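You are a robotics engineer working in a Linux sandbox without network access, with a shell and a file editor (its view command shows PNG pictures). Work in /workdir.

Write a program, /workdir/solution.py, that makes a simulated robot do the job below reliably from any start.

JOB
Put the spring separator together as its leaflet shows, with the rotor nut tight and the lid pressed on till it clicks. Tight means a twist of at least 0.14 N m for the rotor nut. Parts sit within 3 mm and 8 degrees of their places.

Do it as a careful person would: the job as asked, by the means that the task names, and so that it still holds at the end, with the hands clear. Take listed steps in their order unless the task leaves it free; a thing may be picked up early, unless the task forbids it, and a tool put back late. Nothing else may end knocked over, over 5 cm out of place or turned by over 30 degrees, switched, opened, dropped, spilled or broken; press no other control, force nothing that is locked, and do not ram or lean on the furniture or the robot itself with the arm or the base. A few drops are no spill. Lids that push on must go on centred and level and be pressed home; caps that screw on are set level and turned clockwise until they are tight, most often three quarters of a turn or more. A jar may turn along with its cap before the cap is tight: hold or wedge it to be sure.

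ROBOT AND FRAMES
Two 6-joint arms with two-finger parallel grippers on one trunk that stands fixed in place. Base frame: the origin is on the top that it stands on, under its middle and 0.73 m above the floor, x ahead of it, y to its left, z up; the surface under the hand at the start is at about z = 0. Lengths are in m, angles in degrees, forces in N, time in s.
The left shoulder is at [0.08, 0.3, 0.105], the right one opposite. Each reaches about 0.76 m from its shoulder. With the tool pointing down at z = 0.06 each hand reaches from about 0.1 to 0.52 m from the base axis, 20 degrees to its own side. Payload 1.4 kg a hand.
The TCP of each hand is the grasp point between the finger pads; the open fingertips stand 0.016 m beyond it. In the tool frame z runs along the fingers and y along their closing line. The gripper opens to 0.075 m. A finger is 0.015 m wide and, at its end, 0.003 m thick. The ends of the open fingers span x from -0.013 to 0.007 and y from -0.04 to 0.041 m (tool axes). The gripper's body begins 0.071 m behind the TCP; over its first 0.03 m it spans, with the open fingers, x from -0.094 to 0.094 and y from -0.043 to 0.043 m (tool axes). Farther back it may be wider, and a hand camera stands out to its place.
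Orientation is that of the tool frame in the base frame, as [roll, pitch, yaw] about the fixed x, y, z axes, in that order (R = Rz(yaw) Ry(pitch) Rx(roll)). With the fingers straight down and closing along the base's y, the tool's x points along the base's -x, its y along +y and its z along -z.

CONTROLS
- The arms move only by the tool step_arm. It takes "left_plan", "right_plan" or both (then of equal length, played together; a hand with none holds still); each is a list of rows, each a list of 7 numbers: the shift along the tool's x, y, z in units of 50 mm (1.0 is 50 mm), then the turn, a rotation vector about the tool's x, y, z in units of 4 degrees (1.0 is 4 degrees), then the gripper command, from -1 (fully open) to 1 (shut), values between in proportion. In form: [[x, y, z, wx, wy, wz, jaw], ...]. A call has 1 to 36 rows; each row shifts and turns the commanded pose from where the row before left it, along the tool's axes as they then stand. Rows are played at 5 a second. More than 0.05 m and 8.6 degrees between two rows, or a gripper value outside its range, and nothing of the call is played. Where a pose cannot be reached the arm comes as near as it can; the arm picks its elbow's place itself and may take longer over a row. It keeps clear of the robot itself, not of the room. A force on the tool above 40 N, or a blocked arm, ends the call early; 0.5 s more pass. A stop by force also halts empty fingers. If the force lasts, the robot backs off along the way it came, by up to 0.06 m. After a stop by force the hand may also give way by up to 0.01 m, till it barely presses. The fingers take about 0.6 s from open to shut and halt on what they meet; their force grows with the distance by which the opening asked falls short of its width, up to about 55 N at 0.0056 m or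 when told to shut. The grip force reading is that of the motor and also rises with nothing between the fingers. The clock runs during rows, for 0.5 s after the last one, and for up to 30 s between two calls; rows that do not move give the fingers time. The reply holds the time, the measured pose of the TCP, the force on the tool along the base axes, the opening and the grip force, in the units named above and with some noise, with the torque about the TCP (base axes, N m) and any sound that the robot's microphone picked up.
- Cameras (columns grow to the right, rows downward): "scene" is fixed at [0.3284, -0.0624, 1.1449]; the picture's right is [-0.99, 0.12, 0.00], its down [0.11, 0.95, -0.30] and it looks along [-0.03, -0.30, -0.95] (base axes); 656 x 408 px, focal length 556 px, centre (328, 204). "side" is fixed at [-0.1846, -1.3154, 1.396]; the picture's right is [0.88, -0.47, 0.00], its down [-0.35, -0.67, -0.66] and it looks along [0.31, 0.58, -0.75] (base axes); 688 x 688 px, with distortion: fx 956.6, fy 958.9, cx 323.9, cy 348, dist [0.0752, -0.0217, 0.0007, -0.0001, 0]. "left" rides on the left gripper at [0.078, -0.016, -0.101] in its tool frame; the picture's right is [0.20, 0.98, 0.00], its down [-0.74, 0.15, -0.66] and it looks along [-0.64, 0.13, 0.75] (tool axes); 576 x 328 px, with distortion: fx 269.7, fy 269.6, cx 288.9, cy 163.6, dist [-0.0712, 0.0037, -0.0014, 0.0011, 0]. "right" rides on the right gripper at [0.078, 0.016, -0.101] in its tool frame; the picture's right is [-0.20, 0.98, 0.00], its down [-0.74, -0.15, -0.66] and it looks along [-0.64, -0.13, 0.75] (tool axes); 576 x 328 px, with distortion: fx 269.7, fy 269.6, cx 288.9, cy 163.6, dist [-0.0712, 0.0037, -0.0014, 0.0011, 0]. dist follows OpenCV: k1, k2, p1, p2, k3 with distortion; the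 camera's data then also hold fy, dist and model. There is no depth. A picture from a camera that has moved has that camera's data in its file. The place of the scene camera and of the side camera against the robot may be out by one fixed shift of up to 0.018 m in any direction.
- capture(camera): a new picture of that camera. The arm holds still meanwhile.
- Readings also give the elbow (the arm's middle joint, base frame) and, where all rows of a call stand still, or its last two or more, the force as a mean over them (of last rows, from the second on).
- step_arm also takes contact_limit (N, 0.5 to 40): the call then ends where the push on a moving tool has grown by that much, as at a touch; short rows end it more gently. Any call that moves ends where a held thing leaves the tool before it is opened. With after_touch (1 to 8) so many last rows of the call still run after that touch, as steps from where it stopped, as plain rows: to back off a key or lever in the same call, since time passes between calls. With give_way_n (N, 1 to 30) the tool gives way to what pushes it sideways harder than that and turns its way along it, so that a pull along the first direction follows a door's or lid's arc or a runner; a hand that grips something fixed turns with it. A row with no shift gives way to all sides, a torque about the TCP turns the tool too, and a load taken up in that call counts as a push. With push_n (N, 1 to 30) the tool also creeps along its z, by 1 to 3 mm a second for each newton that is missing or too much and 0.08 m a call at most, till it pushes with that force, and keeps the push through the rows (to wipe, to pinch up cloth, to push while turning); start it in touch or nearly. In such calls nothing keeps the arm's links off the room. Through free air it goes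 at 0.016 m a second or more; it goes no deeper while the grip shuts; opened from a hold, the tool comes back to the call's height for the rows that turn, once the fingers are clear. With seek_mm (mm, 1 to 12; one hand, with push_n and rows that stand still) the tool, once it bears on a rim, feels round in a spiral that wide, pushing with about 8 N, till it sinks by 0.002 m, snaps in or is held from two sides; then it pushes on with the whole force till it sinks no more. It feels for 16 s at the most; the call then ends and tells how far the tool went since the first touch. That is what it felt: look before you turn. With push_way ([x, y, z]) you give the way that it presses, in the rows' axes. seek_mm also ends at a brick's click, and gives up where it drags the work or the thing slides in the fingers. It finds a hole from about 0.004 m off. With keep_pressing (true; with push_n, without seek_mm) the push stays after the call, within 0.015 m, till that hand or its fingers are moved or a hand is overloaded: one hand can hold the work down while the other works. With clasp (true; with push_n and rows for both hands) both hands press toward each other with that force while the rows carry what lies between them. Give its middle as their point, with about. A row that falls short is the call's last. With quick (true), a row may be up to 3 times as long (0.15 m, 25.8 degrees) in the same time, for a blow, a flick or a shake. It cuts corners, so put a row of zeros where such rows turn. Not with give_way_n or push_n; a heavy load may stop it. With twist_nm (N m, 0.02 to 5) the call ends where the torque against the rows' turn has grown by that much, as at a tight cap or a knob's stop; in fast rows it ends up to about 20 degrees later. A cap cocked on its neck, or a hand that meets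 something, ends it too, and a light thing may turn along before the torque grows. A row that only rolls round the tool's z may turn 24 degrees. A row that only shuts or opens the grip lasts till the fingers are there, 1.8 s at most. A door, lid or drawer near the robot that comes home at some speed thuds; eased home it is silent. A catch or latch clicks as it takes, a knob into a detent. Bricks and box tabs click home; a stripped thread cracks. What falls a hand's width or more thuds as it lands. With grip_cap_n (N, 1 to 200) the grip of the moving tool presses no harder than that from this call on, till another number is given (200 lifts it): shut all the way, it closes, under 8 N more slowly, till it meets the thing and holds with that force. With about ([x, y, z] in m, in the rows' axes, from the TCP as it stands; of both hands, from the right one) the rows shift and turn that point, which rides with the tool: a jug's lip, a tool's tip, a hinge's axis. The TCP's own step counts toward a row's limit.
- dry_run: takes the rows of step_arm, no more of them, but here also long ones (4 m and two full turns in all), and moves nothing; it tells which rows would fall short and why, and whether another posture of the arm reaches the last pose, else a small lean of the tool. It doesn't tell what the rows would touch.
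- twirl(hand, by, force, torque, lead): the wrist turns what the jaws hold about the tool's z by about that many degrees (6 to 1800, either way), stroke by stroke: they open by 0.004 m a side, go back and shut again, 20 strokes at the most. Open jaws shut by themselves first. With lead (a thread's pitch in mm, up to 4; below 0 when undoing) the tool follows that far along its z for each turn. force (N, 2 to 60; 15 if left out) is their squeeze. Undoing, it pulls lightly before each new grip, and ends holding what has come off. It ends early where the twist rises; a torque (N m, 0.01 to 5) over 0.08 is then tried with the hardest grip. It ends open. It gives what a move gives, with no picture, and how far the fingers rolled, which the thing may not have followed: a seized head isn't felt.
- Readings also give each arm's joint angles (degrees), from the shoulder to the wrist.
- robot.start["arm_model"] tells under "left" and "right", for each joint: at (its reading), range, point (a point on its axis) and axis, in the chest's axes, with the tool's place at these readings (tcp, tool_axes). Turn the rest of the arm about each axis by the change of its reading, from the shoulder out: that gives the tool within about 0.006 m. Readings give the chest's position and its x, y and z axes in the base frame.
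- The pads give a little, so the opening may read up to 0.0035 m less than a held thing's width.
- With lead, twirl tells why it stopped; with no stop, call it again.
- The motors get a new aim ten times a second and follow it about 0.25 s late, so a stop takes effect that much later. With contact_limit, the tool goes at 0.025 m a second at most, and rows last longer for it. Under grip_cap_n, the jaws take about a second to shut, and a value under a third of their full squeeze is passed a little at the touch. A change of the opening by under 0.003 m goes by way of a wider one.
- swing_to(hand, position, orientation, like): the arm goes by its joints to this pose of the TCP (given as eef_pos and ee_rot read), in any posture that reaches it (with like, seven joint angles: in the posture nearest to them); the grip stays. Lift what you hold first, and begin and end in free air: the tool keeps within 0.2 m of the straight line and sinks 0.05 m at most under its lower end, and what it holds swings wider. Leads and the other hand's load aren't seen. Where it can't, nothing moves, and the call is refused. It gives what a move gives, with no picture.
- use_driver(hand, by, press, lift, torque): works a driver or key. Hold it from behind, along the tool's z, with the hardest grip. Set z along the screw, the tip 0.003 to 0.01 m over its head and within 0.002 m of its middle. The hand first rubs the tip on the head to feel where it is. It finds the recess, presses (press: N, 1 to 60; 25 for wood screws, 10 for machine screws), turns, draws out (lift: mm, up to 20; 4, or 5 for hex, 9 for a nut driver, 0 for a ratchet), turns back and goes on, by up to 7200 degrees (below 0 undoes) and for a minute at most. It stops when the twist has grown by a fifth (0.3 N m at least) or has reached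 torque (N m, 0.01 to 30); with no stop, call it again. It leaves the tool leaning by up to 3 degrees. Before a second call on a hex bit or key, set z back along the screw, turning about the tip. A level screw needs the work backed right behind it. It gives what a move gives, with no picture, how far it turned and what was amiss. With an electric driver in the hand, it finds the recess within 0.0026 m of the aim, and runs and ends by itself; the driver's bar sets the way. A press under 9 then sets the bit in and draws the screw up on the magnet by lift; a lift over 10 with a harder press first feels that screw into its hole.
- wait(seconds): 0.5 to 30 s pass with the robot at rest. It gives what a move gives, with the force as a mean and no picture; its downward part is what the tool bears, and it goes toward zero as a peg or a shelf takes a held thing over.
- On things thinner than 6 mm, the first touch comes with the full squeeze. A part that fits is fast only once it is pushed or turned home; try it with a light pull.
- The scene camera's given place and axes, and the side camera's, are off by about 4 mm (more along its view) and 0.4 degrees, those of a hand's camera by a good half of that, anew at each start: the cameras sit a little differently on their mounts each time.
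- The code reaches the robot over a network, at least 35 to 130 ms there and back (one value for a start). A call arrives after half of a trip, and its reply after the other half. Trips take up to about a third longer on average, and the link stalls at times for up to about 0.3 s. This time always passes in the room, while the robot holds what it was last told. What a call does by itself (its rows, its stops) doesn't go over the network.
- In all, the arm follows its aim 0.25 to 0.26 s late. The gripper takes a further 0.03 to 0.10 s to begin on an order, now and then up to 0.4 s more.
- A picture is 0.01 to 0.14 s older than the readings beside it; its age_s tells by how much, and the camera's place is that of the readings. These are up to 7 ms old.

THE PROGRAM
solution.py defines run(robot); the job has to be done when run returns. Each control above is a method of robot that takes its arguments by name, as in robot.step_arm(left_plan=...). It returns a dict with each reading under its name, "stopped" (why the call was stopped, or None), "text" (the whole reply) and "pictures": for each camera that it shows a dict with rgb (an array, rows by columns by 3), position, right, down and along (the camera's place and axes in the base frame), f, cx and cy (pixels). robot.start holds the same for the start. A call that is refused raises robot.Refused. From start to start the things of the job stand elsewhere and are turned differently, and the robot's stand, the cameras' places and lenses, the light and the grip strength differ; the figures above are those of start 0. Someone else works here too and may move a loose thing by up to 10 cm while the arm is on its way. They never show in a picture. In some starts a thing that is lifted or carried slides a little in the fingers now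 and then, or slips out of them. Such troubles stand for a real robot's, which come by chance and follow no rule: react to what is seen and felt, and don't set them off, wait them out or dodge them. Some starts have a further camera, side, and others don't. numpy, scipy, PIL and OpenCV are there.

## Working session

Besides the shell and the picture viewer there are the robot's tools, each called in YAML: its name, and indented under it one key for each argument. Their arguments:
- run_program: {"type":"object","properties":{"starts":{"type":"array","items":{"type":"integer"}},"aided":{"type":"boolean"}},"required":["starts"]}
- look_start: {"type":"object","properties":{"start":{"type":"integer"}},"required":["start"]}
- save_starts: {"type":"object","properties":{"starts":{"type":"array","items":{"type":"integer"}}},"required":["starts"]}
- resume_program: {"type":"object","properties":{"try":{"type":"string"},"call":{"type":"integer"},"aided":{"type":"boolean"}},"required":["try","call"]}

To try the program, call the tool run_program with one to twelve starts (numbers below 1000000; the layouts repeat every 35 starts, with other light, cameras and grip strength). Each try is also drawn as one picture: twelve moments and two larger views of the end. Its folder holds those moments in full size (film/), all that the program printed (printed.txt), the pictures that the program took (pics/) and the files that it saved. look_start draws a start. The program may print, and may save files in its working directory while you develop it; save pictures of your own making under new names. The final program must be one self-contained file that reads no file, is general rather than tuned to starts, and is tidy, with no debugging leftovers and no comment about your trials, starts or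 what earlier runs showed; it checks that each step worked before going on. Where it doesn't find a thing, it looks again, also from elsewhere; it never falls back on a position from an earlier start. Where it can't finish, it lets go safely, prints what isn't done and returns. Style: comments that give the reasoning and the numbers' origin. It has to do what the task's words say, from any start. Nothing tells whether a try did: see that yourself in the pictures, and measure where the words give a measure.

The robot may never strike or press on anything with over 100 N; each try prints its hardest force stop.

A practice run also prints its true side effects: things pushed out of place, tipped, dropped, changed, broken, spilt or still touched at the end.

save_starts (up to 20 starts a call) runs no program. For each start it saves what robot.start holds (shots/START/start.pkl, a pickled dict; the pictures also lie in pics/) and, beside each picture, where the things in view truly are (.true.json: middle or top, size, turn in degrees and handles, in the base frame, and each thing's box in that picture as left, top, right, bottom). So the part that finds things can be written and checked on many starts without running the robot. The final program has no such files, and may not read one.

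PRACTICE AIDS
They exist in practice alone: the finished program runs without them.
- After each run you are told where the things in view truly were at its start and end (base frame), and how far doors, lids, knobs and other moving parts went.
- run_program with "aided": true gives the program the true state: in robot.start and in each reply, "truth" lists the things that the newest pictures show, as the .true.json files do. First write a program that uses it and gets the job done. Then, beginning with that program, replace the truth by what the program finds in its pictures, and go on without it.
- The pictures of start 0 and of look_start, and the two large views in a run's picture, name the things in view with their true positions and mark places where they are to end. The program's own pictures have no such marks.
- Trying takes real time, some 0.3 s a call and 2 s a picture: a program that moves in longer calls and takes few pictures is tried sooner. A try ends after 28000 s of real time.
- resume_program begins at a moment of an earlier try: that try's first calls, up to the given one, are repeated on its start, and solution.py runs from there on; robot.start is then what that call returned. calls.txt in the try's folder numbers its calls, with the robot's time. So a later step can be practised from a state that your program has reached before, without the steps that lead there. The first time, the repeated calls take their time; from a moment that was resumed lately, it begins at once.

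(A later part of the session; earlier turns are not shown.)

run_program:
  starts: [3,7,8,12]
  aided: true

```text
start 3: the program ran to its end; ended at 674 s after 414 calls; force stops 0; side effects: none; picture: runs/023_start3/film.png
truly, at the start (base frame, m): catch cup middle [0.381, 0.017, 0.028], turned 81.0 degrees; orange rotor middle [0.099, 0.067, 0.013], turned -96.0 degrees; separator drum middle [0.419, 0.175, 0.031], turned -91.0 degrees; chute gate middle [0.132, -0.139, 0.006], turned -16.0 degrees; feed hopper middle [0.402, -0.096, 0.023], turned -55.0 degrees; rotor nut middle [0.344, 0.167, 0.007], turned 58.0 degrees; drum lid middle [0.239, -0.206, 0.014], turned -153.0 degrees; thumb nut middle [0.333, 0.333, 0.007], turned 90.0 degrees; press bridge middle [0.413, 0.368, 0.006], turned -86.0 degrees; thumb nut middle [0.323, 0.403, 0.007], turned 90.0 degrees; palm knob middle [0.233, 0.378, 0.015], turned 90.0 degrees; spring separator leaflet middle [0.582, -0.072, 0.133], turned -90.0 degrees; hand press leaflet middle [0.582, 0.538, 0.133], turned -90.0 degrees; gate rest middle [0.188, -0.102, 0.007], turned 0.0 degrees; brass die middle [0.193, 0.523, 0.008], turned -84.0 degrees; return spring middle [0.308, 0.688, 0.025], turned 90.0 degrees
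truly, at the end (base frame, m): catch cup middle [0.299, -0.13, 0.034], turned 111.0 degrees; orange rotor middle [0.298, -0.032, 0.086], turned 180.0 degrees; separator drum middle [0.297, -0.064, 0.101], turned -90.0 degrees; chute gate middle [0.297, -0.099, 0.118], turned 90.0 degrees; feed hopper middle [0.297, -0.031, 0.16], turned -91.0 degrees; rotor nut middle [0.298, -0.032, 0.106], turned 163.0 degrees; drum lid middle [0.297, -0.032, 0.139], turned -79.0 degrees; palm knob middle [0.233, 0.378, 0.015], turned 90.0 degrees; brass die middle [0.193, 0.523, 0.008], turned -84.0 degrees; thumb nut middle [0.323, 0.403, 0.007], turned 90.0 degrees; gate rest middle [0.188, -0.102, 0.007], turned 0.0 degrees; thumb nut middle [0.333, 0.333, 0.007], turned 90.0 degrees; press bridge middle [0.413, 0.368, 0.006], turned -86.0 degrees; return spring middle [0.308, 0.688, 0.025], turned 90.0 degrees; return spring middle [0.293, 0.758, 0.025], turned 160.0 degrees; press ram middle [0.398, 0.723, 0.045], turned -95.0 degrees
the right arm was stopped on its way
the right arm does not reach that far
not done: []
calls 414 real 975 cpu 77

start 7: the program ran to its end; ended at 18 s after 2 calls; force stops 0; side effects: none; picture: runs/023_start7/film.png
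truly, at the start (base frame, m): catch cup middle [0.427, -0.311, 0.028], turned 81.0 degrees; orange rotor middle [0.205, -0.173, 0.013], turned 9.0 degrees; separator drum middle [0.381, -0.176, 0.031], turned 85.0 degrees; chute gate middle [0.291, -0.255, 0.006], turned 55.0 degrees; feed hopper middle [0.138, -0.543, 0.023], turned -27.0 degrees; rotor nut middle [0.466, -0.112, 0.007], turned -68.0 degrees; drum lid middle [0.351, -0.597, 0.014], turned 68.0 degrees; return spring middle [0.358, 0.338, 0.025], turned 90.0 degrees; press ram middle [0.448, 0.373, 0.045], turned -95.0 degrees; return spring middle [0.343, 0.408, 0.025], turned 160.0 degrees; brass die middle [0.243, 0.173, 0.008], turned -84.0 degrees; gate rest middle [0.238, -0.452, 0.007], turned 0.0 degrees; hand press leaflet middle [0.632, 0.188, 0.133], turned -90.0 degrees; spring separator leaflet middle [0.623, -0.456, 0.133], turned -92.0 degrees; thumb nut middle [0.373, 0.053, 0.007], turned 90.0 degrees; thumb nut middle [0.383, -0.017, 0.007], turned 90.0 degrees
truly, at the end (base frame, m): catch cup middle [0.427, -0.311, 0.028], turned 81.0 degrees; orange rotor middle [0.205, -0.173, 0.013], turned 9.0 degrees; separator drum middle [0.381, -0.176, 0.031], turned 85.0 degrees; chute gate middle [0.291, -0.255, 0.006], turned 55.0 degrees; feed hopper middle [0.138, -0.543, 0.023], turned -27.0 degrees; rotor nut middle [0.466, -0.112, 0.007], turned -68.0 degrees; drum lid middle [0.351, -0.597, 0.014], turned 68.0 degrees; return spring middle [0.343, 0.408, 0.025], turned 160.0 degrees; gate rest middle [0.238, -0.452, 0.007], turned 0.0 degrees; return spring middle [0.358, 0.338, 0.025], turned 90.0 degrees; spring separator leaflet middle [0.623, -0.456, 0.133], turned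 -92.0 degrees; thumb nut middle [0.383, -0.017, 0.007], turned 90.0 degrees; brass die middle [0.243, 0.173, 0.008], turned -84.0 degrees; press ram middle [0.448, 0.373, 0.045], turned -95.0 degrees; press bridge middle [0.463, 0.018, 0.006], turned -86.0 degrees; palm knob middle [0.283, 0.028, 0.015], turned 90.0 degrees
  main(robot, fitter)
    ~~~~^^^^^^^^^^^^^^^
  File "solution.py", line 1952, in main
    fitter.take_stock()
    ~~~~~~~~~~~~~~~~~^^
  File "solution.py", line 1686, in take_stock
    self.park(arm)
    ~~~~~~~~~^^^^^
  File "solution.py", line 1674, in park
    self.travel(arm, np.r_[swing if arm is self.world.main else outward, DRAWN_IN, 0])
    ~~~~~~~~~~~^^^^^^^^^^^^^^^^^^^^^^^^^^^^^^^^^^^^^^^^^^^^^^^^^^^^^^^^^^^^^^^^^^^^^^^
  File "solution.py", line 1669, in travel
    raise Setback('the %s arm was stopped on its way' % arm.name)
<run_path>.Setback: the left arm was stopped on its way

calls 2 real 31 cpu 13

start 8: the program ran to its end; ended at 670 s after 470 calls; force stops 0; side effects: none; picture: runs/023_start8/film.png
truly, at the start (base frame, m): catch cup middle [0.375, -0.107, 0.028], turned 25.0 degrees; orange rotor middle [0.189, 0.127, 0.013], turned 70.0 degrees; separator drum middle [0.386, 0.116, 0.031], turned -117.0 degrees; chute gate middle [0.431, -0.227, 0.006], turned 89.0 degrees; feed hopper middle [0.074, -0.13, 0.023], turned 159.0 degrees; rotor nut middle [0.216, 0.031, 0.007], turned -33.0 degrees; drum lid middle [0.265, -0.262, 0.014], turned -90.0 degrees; thumb nut middle [0.333, 0.333, 0.007], turned 90.0 degrees; press bridge middle [0.413, 0.368, 0.006], turned -86.0 degrees; thumb nut middle [0.323, 0.403, 0.007], turned 90.0 degrees; palm knob middle [0.233, 0.378, 0.015], turned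 90.0 degrees; spring separator leaflet middle [0.582, -0.072, 0.133], turned -90.0 degrees; hand press leaflet middle [0.582, 0.538, 0.133], turned -90.0 degrees; gate rest middle [0.188, -0.102, 0.007], turned 0.0 degrees; brass die middle [0.193, 0.523, 0.008], turned -84.0 degrees; return spring middle [0.308, 0.688, 0.025], turned 90.0 degrees
truly, at the end (base frame, m): catch cup middle [0.299, -0.129, 0.034], turned 41.0 degrees; orange rotor middle [0.298, -0.032, 0.086], turned 92.0 degrees; separator drum middle [0.299, -0.064, 0.101], turned -90.0 degrees; chute gate middle [0.299, -0.1, 0.118], turned 90.0 degrees; feed hopper middle [0.299, -0.033, 0.16], turned 179.0 degrees; drum lid middle [0.299, -0.032, 0.139], turned -15.0 degrees; palm knob middle [0.233, 0.378, 0.015], turned 90.0 degrees; thumb nut middle [0.323, 0.403, 0.007], turned 90.0 degrees; gate rest middle [0.188, -0.102, 0.007], turned 0.0 degrees; thumb nut middle [0.333, 0.333, 0.007], turned 90.0 degrees; return spring middle [0.308, 0.688, 0.025], turned 90.0 degrees; press bridge middle [0.413, 0.368, 0.006], turned -86.0 degrees; press ram middle [0.398, 0.723, 0.045], turned -95.0 degrees; spring separator leaflet middle [0.582, -0.072, 0.133], turned -90.0 degrees
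the rotor nut slipped out
not done: []
calls 470 real 1004 cpu 51

start 12: the program ran to its end; ended at 541 s after 382 calls; force stops 0; side effects: none; picture: runs/023_start12/film.png
truly, at the start (base frame, m): catch cup middle [0.382, -0.061, 0.028], turned -72.0 degrees; orange rotor middle [0.261, 0.117, 0.013], turned -173.0 degrees; separator drum middle [0.409, 0.072, 0.031], turned -93.0 degrees; chute gate middle [0.12, -0.099, 0.006], turned -176.0 degrees; feed hopper middle [0.043, -0.139, 0.023], turned -88.0 degrees; rotor nut middle [0.261, 0.035, 0.007], turned 46.0 degrees; drum lid middle [0.148, 0.006, 0.014], turned -120.0 degrees; thumb nut middle [0.333, 0.333, 0.007], turned 90.0 degrees; press bridge middle [0.413, 0.368, 0.006], turned -86.0 degrees; thumb nut middle [0.323, 0.403, 0.007], turned 90.0 degrees; palm knob middle [0.233, 0.378, 0.015], turned 90.0 degrees; spring separator leaflet middle [0.579, -0.069, 0.133], turned -91.0 degrees; hand press leaflet middle [0.582, 0.538, 0.133], turned -90.0 degrees; gate rest middle [0.188, -0.102, 0.007], turned 0.0 degrees; brass die middle [0.193, 0.523, 0.008], turned -84.0 degrees; return spring middle [0.308, 0.688, 0.025], turned 90.0 degrees
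truly, at the end (base frame, m): catch cup middle [0.298, -0.131, 0.034], turned -43.0 degrees; orange rotor middle [0.298, -0.032, 0.086], turned -180.0 degrees; separator drum middle [0.299, -0.063, 0.101], turned -89.0 degrees; chute gate middle [0.299, -0.098, 0.118], turned 91.0 degrees; feed hopper middle [0.299, -0.031, 0.16], turned 166.0 degrees; rotor nut middle [0.298, -0.032, 0.106], turned 65.0 degrees; drum lid middle [0.298, -0.031, 0.139], turned 149.0 degrees; brass die middle [0.193, 0.523, 0.008], turned -84.0 degrees; palm knob middle [0.233, 0.378, 0.015], turned 90.0 degrees; gate rest middle [0.188, -0.102, 0.007], turned 0.0 degrees; thumb nut middle [0.323, 0.403, 0.007], turned 90.0 degrees; thumb nut middle [0.333, 0.333, 0.007], turned 90.0 degrees; return spring middle [0.308, 0.688, 0.025], turned 90.0 degrees; press bridge middle [0.413, 0.368, 0.006], turned -86.0 degrees; return spring middle [0.293, 0.758, 0.025], turned 160.0 degrees; press ram middle [0.398, 0.723, 0.045], turned -95.0 degrees
the rotor is not where it was
the rotor is not where it was
the rotor nut wants a second look
not done: []
calls 382 real 831 cpu 49
```

```bash
cd /workdir; wc -l src/*.py; ls runs | tail -20; cat dev/lg.sh; cat dev/build.sh
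```

```text
    89 src/p1_math.py
   192 src/p2_shapes.py
   267 src/p3_view.py
   317 src/p4_arm.py
   185 src/p5_world.py
   185 src/p6_look.py
   278 src/p7_plan.py
   452 src/p8_work.py
    90 src/p9_debug.py
  2055 total
016_start4
016_start5
017_start12
017_start2
017_start4
017_start5
018_start5
019_start1
019_start12
019_start2
019_start4
020_start12
020_start2
020_start4
021_start4
022_start4
023_start12
023_start3
023_start7
023_start8
#!/bin/bash
# lg.sh RUN START from-pattern lines width exclude
grep -v "^way\|^CKPT\|^\[${6:+\\|$6}" /workdir/runs/$(printf %03d $1)_start$2/log.txt | sed -n "/$3/,\$p" | head -${4:-40} | sed 's/  */ /g; s/np.float64//g; s/array//g; s/; the commanded pose.*open/ open/; s/\[ /[/g; s/ \]/]/g' | cut -c1-${5:-170}
#!/bin/bash
cd /workdir; cat src/p[0-9]*.py $1 > dev/sol.py; cp dev/sol.py solution.py
```

```bash
cd /workdir; cat src/p8_work.py
```

```text
# ---------------------------------------------------------------- the work

# After a miss, the aim moves by these mm along the tool's x and y; x first, which the camera judges worse.
RETRIES = 1.2 * np.array([(0, 0, 0), (1, 0, 0), (-1, 0, 0), (0, 1, 0), (0, -1, 0)])
TIGHT = 0.32  # N m as read: the job's 0.14, the wrist's own friction (up to 0.12), and some to spare


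class Insertion:
    """Small moves of a held part at its seat. Heights are those of its foot over the seat."""

    def __init__(self, world, arm, turned):
        self.world, self.arm, self.part, self.turned = world, arm, arm.load, turned
        self.aside = np.zeros(3)

    @property
    def seat(self):
        return shift(self.aside) @ self.part.place @ self.turned

    @property
    def offset(self):
        """How the part lies to its seat: x, y, its height, and its turns."""
        return twist_of(inverse(self.seat) @ self.arm.pose @ self.arm.grip)

    @property
    def height(self):
        return self.offset[2]

    def joints(self, height, offsets=np.zeros(6)):
        arm = self.arm
        return arm.joints_for(arm.eased(self.seat @ shift(height * Z) @ motion(offsets) @ inverse(arm.grip)))

    def note(self, what):
        arm = self.arm
        log('   ' + what, self.offset, 'F', arm.force, 'M', arm.torque, 'lag', arm.joints - arm.aim, 'open %.1f' % arm.opening)

    def look(self):
        view = self.world.look(self.arm)
        self.world.follow_load(view)
        return view

    def hover(self, height):
        """Go to this height; gives how far to the side the part then is."""
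        self.arm.play(self.arm.joint_line(self.arm.aim, self.joints(height), 6))
        self.note('hover %.1f' % height)
        return length(self.offset[:2])

    def centre(self, entry, retry):
        """Bring the part onto its mark, just over an entry. The joints stick and slip, so it takes a few goes."""
        self.aside = self.arm.pose[:3, :3] @ retry * [1, 1, 0]
        self.hover(entry + 7)
        self.look()
        for height in (3.5, 2, 1.5, 1.5, 1.5, 1.5):
            if self.hover(entry + height) < 0.5 and height < 3:
                return

    def rub(self, height, radius, rows=36):
        """Readings that spiral out to this radius and back. A rim that is twisted meanwhile slips more easily."""
        t = np.linspace(0, 1, rows + 1)[1:]
        swell, phase = radius * np.minimum(1.2 * t, 6 - 6 * t), 2 * np.pi * rows / 9 * t
        path = self.joints(height, np.c_[swell * np.cos(phase), swell * np.sin(phase), np.zeros((rows, 3)),
                                         self.part.twist * np.sin(phase / 2)])
        return path[(self.arm.chain.margin(path) > 0) | (t == 1)]

    def press(self, force):
        """Push straight down with about this force."""
        self.arm.play([self.joints(self.height) + self.arm.springs(-force * Z)] * 2, free=False)
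        self.note('press %.1f' % force)

    def enter(self, entry):
        """Get the part past an entry. A command 4 mm too deep presses with 2.5 N."""
        for retry in RETRIES:
            self.centre(entry, retry)
            for rubbing in (False, True):
                if rubbing:
                    self.arm.play(self.rub(self.height - 2, 2), free=False)
                self.arm.play([self.joints(entry - 4.5)] * 2, free=False)
                self.note('rubbed' if rubbing else 'down')
                if self.height < entry - 2.5:
                    return
        raise Setback('the %s does not go in' % self.part.name)

    def bed(self):
        """Take the part down to its seat, and rub it where it sticks."""
        self.arm.play(self.arm.joint_line(self.arm.aim, self.joints(-1.5), 3), free=False)
        for force in (2.5, 4, 7):
            self.press(force)
            if self.height < 2:
                return
            self.arm.play(self.rub(self.height - force, force / 2, 18), free=False)
        raise Setback('the %s sticks on its way in' % self.part.name)

    def slot(self, entry):
        """Lower the gate into the chute.

        Under 1 N on the overhanging chute tips the loose drum, and the arm can't feel that little. So
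        the blade goes down by short steps, and the camera tells whether the chute went down with it.
        """
        drum = self.part.carrier
        for retry in RETRIES:
            self.centre(entry, retry)
            level, seat = drum.pose, self.seat
            for depth in (1, 2.5, 4, 5.5):
                self.arm.play(self.rub(entry - depth, 1.5, 18) if depth < 2 else self.joints(entry - depth))
                seen = self.look().fits[drum]
                self.note('slot %.1f' % depth); log('   drum', twist_of(inverse(level) @ drum.pose))
                if not seen or angle_between(level[:3, 2], drum.pose[:3, 2]) > 2.5:
                    break
                if self.height < entry - 3.5:
                    for height in (entry - 8, 5, 2):  # it drops the rest when let go
                        self.hover(height)
                    return
            self.arm.line(seat @ shift((entry + 7) * Z) @ inverse(self.arm.grip))
            self.world.search_seat(self.world.view(self.arm), drum)
            if not drum.in_place:
                break
        raise Setback('the gate does not go in')

    def stroke(self, first, last):
        """Turn the nut clockwise between these angles, under a light push; tells whether it came tight.

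        On a tight nut the pads slip at about 0.5 N m, and soon roll off it. The robot's own stop on twist
        can't tell that from the joints' friction, so the twist is read after every short turn.
        """
        arm, yaw, step = self.arm, first, 24
        while yaw - step >= last:
            yaw -= step
            self.turned = turn(Z, yaw)
            path = self.joints(self.height, np.outer([2, 1, 0], np.eye(6)[5] * step / 3))
            arm.play(path + arm.springs(-2.5 * Z), free=False)
            self.note('twist %.0f' % yaw)
            if arm.torque[2] > TIGHT and step < 24:
                return True
            step = 3 if arm.torque[2] > 0.19 else 24  # a rise is tested by slow turns
        return False

    def click(self):
        """Press the lid ever harder until it clicks, at 11 to 14 N; tells whether it did."""
        for force in (5, 9, 12, 15, 18, 22, 27):
            self.press(force)
            if 'snap' in self.arm.heard or 'click' in self.arm.heard:
                return True
        return False


class Fitter:
    def __init__(self, robot):
        self.world = World(robot)
        self.planner = Planner(self.world)
        self.calibrated = set()

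    # ------------------------------------------------------------ looking

    def travel(self, arm, joints):
        if not arm.play(self.planner.way(arm, joints)):
            arm.barred.append(joints)
            raise Setback('the %s arm was stopped on its way' % arm.name)

    def park(self, arm, swing=0):
        """Draw the arm in; the idle one also swings outward, clear of the other's reach."""
        outward = 70 * np.sign(arm.foot[1]) * arm.chain.signs[0]
        self.travel(arm, np.r_[swing if arm is self.world.main else outward, DRAWN_IN, 0])

    def look_from_above(self):
        for camera in self.world.cameras:
            self.world.look(camera, search=True)

    def take_stock(self):
        world = self.world
        for camera in world.cameras:
            world.look(camera, world.robot.start['pictures'][camera.name], search=True)
        for arm in world.arms[::-1]:
            arm.play(arm.joint_line(arm.aim, arm.aim - [0, 20, 0, 0, 0, 0]))  # first up, from whatever it starts beside
            self.park(arm)
        if len(world.things) < 11:
            self.look_from_above()

    def inspect(self, arm, point, distances=(220, 260), apart=0):
        """Look at a point from a near posture with a free view, `apart` degrees from the present one if it can be."""
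        postures = self.planner.vantages(arm, point, distances)
        if not len(postures):
            raise Setback('the %s hand gets no view of %s' % (arm.name, point.round()))
        far = np.abs(postures - arm.joints).max(1)
        costs = far + 500 * (far < apart) + 8 * np.maximum(12 - self.planner.sight(arm, postures, point), 0)
        self.travel(arm, postures[costs.argmin()])
        return self.world.look(arm, search=True)

    def examine(self, arm, part):
        """Get the arm's own camera to see a part, from up to three sides; else it isn't where it was thought to be."""
        for apart in (0, 40, 60):
            self.inspect(arm, part.middle, apart=apart)
            if not part.spot or arm in part.spot.seen_by:
                return
        part.lost(part.pose)

    def find(self, thing):
        """Look for a thing with the arms drawn aside one way and the other, then from close by."""
        world = self.world
        for swing in (0, 50, -50):
            for arm in world.arms:
                self.park(arm, swing)
            self.look_from_above()
            if thing.spot:
                return
            if swing == 0 and thing in world.parts and thing.carrier.seated and thing.let_downs:
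                if world.search_seat(self.inspect(world.main, apply(thing.place, thing.shape.middle[None])[0]), thing):
                    thing.seated = thing is world.nut or thing.in_place and not thing.slack
                if thing.spot:
                    return
        points = [np.array([x, y, 20.0]) for x in (200, 380) for y in range(-550, 200, 150)]
        for point in thing.let_downs[-1:] + points:
            arm = min(world.arms, key=lambda arm: length(arm.foot - point))
            if len(self.planner.vantages(arm, point * [1, 1, 0], (280, 340))):
                self.inspect(arm, point * [1, 1, 0], (280, 340))
                self.park(arm)
            if thing.spot:
                return
        raise Setback('the %s is nowhere to be seen' % thing.name)

    def calibrate(self, arm, thing):
        """Look at a thing from postures that differ as much as they can: this shows the arm's errors."""
        postures = self.planner.vantages(arm, thing.middle, (210, 250), 35)
        if len(postures):
            chosen = [np.abs(postures - arm.joints).max(1).argmin()]
            for _ in range(6):
                chosen.append(length((postures[:, None] - postures[chosen]) * [1, 1, 1, 1, 1, 0.5]).min(1).argmax())
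            for joints in sorted(postures[chosen], key=lambda joints: joints[5]):
                self.travel(arm, joints)
                self.world.look(arm)
        self.calibrated.add(arm)

    def verify(self, part, view=None):
        """Make sure that a part lies in its seat; where it doesn't, it has to be fitted again."""
        world = self.world
        if view and view.fits.get(part) and part.in_place:
            return
        # One view says little about depth, so a doubt is settled by more.
        middle = apply(part.place, part.shape.middle[None])[0]
        for apart in (30, 40, 60):
            view = self.inspect(world.main, middle, apart=apart)
            seen = view.fits.get(part) or world.search_seat(view, part)
            log('verify', part.name, bool(seen), twist_of(inverse(part.place) @ part.pose))
            if seen and part.in_place:
                return
        # A nut that is still on its stud is never pulled at, only screwed on further.
        part.slack, part.seated = part in (world.nut, world.lid), part is world.nut
        if not seen:
            part.lost(part.place)
        raise Setback('the %s is not in its seat' % part.name)

    # ------------------------------------------------------------ handling

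    def grasp(self, arm, part, hold):
        def tool():
            return part.pose @ hold.turned @ hold.grasp.pose

        planned, arm.gap = tool(), hold.gap
        self.travel(arm, arm.joints_for(arm.drawn_back(planned)))
        # A last look: the part or a neighbour may have been moved meanwhile.
        seen = self.world.look(arm, search=True).fits.get(part)
        if not part.spot or length((tool() - planned)[:3, 3]) > 6:
            raise Setback('the %s is not where it was' % part.name)
        if not seen and not part.spot.doubted:
            part.spot.doubted = True
            part.spot.seen_by.discard(arm)
            raise Setback('the %s wants a second look' % part.name)
        if self.planner.clearance(arm, arm.joints_for(tool())[None], self.planner.scene(gone=[part]), hold.gap)[0] < 1:
            raise Setback('something is in the way of the hand')
        arm.settle(tool() @ shift(-14 * Z), 2)
        arm.settle(tool(), 1.2)
        off = twist_of(inverse(arm.pose) @ tool())
        if length(off[:3]) > 3.5:
            arm.barred.append(arm.joints_for(tool()))
            arm.draw_back()
            raise Setback('the hand does not get to the ' + part.name)
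        arm.shut()
        log('shut', off, arm.opening, twist_of(inverse(arm.pose) @ tool()))
        if abs(arm.opening - hold.grasp.width + 1.5) > 4:  # the pads give by up to 3.5 mm
            arm.open()
            arm.draw_back()
            part.spot.seen_by.discard(arm)
            raise Setback('the fingers missed the ' + part.name)
        # The pads centre the part and square it up; along them it stays where it was.
        arm.take(part, motion(off * [1, 0, 1, 0, 1, 0]) @ inverse(hold.turned @ hold.grasp.pose))
        part.spot = None

    def lift(self, arm):
        for rider in self.world.parts:
            if rider.carrier is arm.load and rider.seated:
                rider.lost(rider.pose)
        arm.line(arm.eased(shift(RISE * Z) @ arm.told))
        self.world.follow_load(self.world.look(arm))

    def holding(self, arm, place, rise):
        """The cost of bringing the load to a place as it is held, and the hold for that."""
        grasp = Grasp(inverse(arm.grip), arm.opening, 0)
        return Station(self.planner, arm, arm.load, place, rise, self.planner.scene(), [grasp]).carry()

    def bring(self, arm, place, rise):
        """Carry the load to `rise` over a place; gives the turn of it that suits the arm best there."""
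        for _ in range(3):
            hold = self.holding(arm, place, rise)[1]
            if not hold:
                break
            arm.gap = hold.gap
            self.travel(arm, arm.joints_for(arm.eased(shift(rise * Z) @ place @ hold.turned @ hold.grasp.pose)))
            self.world.follow_load(self.world.look(arm))
            slid = twist_of(arm.grip @ hold.grasp.pose)
            if length(slid[:3]) < 3 and length(slid[3:]) < 4:
                return hold.turned
        raise Setback('the %s cannot be put there as it is held' % arm.load.name)

    def release(self, arm, spot):
        part = arm.load
        arm.open()
        part.spot = spot
        arm.draw_back()
        return self.world.look(arm)

    def put_down(self, arm, place):
        place = place @ self.bring(arm, place, RISE)
        arm.settle(shift(5 * Z) @ place @ inverse(arm.grip), 2)
        arm.line(shift(-7 * Z) @ arm.told, free=False)
        self.release(arm, Spot(place, STANDING * [0.07, 0.07, 1, 1, 1, 0.05]))
        if arm is not self.world.main:
            self.park(arm)

    def set_aside(self, arm):
        """Put the load down wherever it can be as it is held; if need be, from a few millimetres up."""
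        for drop in (0, 4, 8):
            places = [shift(drop * Z) @ place for place in self.planner.free_places(arm.load)]
            cost, place = min(((self.holding(arm, place, RISE)[0], place) for place in places),
                              key=lambda pair: pair[0], default=(np.inf, None))
            if cost < np.inf:
                return self.put_down(arm, place)
        raise Setback('there is no place to put the %s down' % arm.load.name)

    # ------------------------------------------------------------ fitting

    def insert(self, arm):
        part, world = arm.load, self.world
        job = Insertion(world, arm, self.bring(arm, part.place, part.over))
        # The nut goes on near the start of a stroke, leaving room for its twist.
        yaws = self.planner.strokes(arm, part, 6, inverse(arm.grip))[3:] if part is world.nut else ()
        if len(yaws):
            job.turned = turn(Z, yaws[0])
        try:
            job.hover(part.over)
            for entry in part.entries:
                (job.slot if part is world.gate else job.enter)(entry)
            if not part.slack and part is not world.gate:
                job.bed()
        except Setback:
            if arm.load:
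                job.hover(part.over)
            raise
        if len(yaws):  # the first stroke starts the thread while the nut is still held level
            job.stroke(yaws[0], yaws[-1])
        if part is world.lid:
            if not job.click():
                job.hover(part.over)
                raise Setback('the lid does not click')
            part.slack = False
        log('seated', part.name, job.offset)
        part.seated = True
        view = self.release(arm, Spot(part.place @ job.turned @ shift(np.clip(job.height, 0, 7) * part.slack * Z), SEATED))
        log('released', part.name, twist_of(inverse(job.seat) @ part.pose))
        self.verify(part, view)

    def tighten(self, arm, nut):
        """Screw the nut down, stroke by stroke. The thread takes about five turns."""
        # One height serves all strokes, as the pads are longer than the nut's travel.
        grasps = [grasp for grasp in nut.grasps if grasp.cost == 0 and grasp.pose[2, 2] < -0.85]
        runs = [self.planner.strokes(arm, nut, 2, grasp.pose) for grasp in grasps]
        grasp, yaws = max(zip(grasps, runs), key=lambda pair: len(pair[1]) + 50 * -pair[0].pose[2, 2])
        if len(yaws) < 5:
            raise Setback('the arm cannot turn the nut')
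        log('tighten', yaws[0], yaws[-1], grasp.pose[2, 2])
        tools = nut.place @ shift(2 * Z) @ turn(Z, yaws) @ grasp.pose
        arm.gap = NUT_GAP
        self.travel(arm, arm.joints_for(arm.drawn_back(tools[0])))
        for _ in range(3600 // (yaws[0] - yaws[-1])):
            arm.settle(tools[0], 1.5)
            arm.shut()
            if abs(arm.opening - grasp.width + 1.5) > 4:
                arm.open()
                break
            arm.take(nut, inverse(grasp.pose))
            nut.slack = not Insertion(self.world, arm, turn(Z, yaws[0])).stroke(yaws[0], yaws[-1])
            arm.open()
            if not nut.slack:
                break
            arm.play(arm.joints_for(tools[length((tools - arm.pose)[:, :3, 0]).argmin()::-1]))
        arm.draw_back()
        nut.spot = Spot(nut.place, SEATED * [1, 1, 3, 1, 1, 1])
        view = self.world.look(arm)
        log('tightened', twist_of(inverse(nut.place) @ nut.pose))
        self.verify(nut, view)
        if nut.slack:
            raise Setback('the nut does not come tight')

    def advance(self):
        """Take the next step that is wanting; tells whether there was one."""
        world = self.world
        for arm in world.arms:
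            if arm.load:
                self.set_aside(arm)
        if not world.base.spot:
            self.find(world.base)
        if world.main not in self.calibrated:
            self.calibrate(world.main, world.base)
        for part in world.parts:
            if part.seated and not part.in_place and part not in (world.rotor, world.nut):
                self.verify(part)
        part = next((part for part in world.parts if part.slack or not part.seated), None)
        if not part:
            return False
        if not part.spot:
            self.find(part)
        elif part.seated:
            self.tighten(world.main, part)
        else:
            arm, part, hold, stop = self.planner.next_move(part)
            log('ERRAND', arm.name, part.name, 'seat' if stop is None else stop[:3, 3], 'w', hold.grasp.width, 'gap', hold.gap, 'down %.2f' % -(part.pose @ hold.turned @ hold.grasp.pose)[2, 2], 't', arm.reply['t'])
            if arm not in self.calibrated:
                self.calibrate(arm, part)
            elif arm not in part.spot.seen_by:
                self.examine(arm, part)
            else:
                self.grasp(arm, part, hold)
                self.lift(arm)
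                self.insert(arm) if stop is None else self.put_down(arm, stop)
                arm.barred.clear()
        return True


def main(robot, fitter=None):
    if not fitter:
        fitter = Fitter(robot)
        fitter.take_stock()
    setbacks = 0
    for _ in range(60):
        checkpoint(fitter)
        try:
            if not fitter.advance():
                break
        except (Setback, robot.Refused) as setback:
            log('SETBACK', setback); print(setback)
            setbacks += 1
            if setbacks > 7:
                break
    fitter.park(fitter.world.main)
    print('not done:', [part.name for part in fitter.world.parts if part.slack or not part.seated])
```

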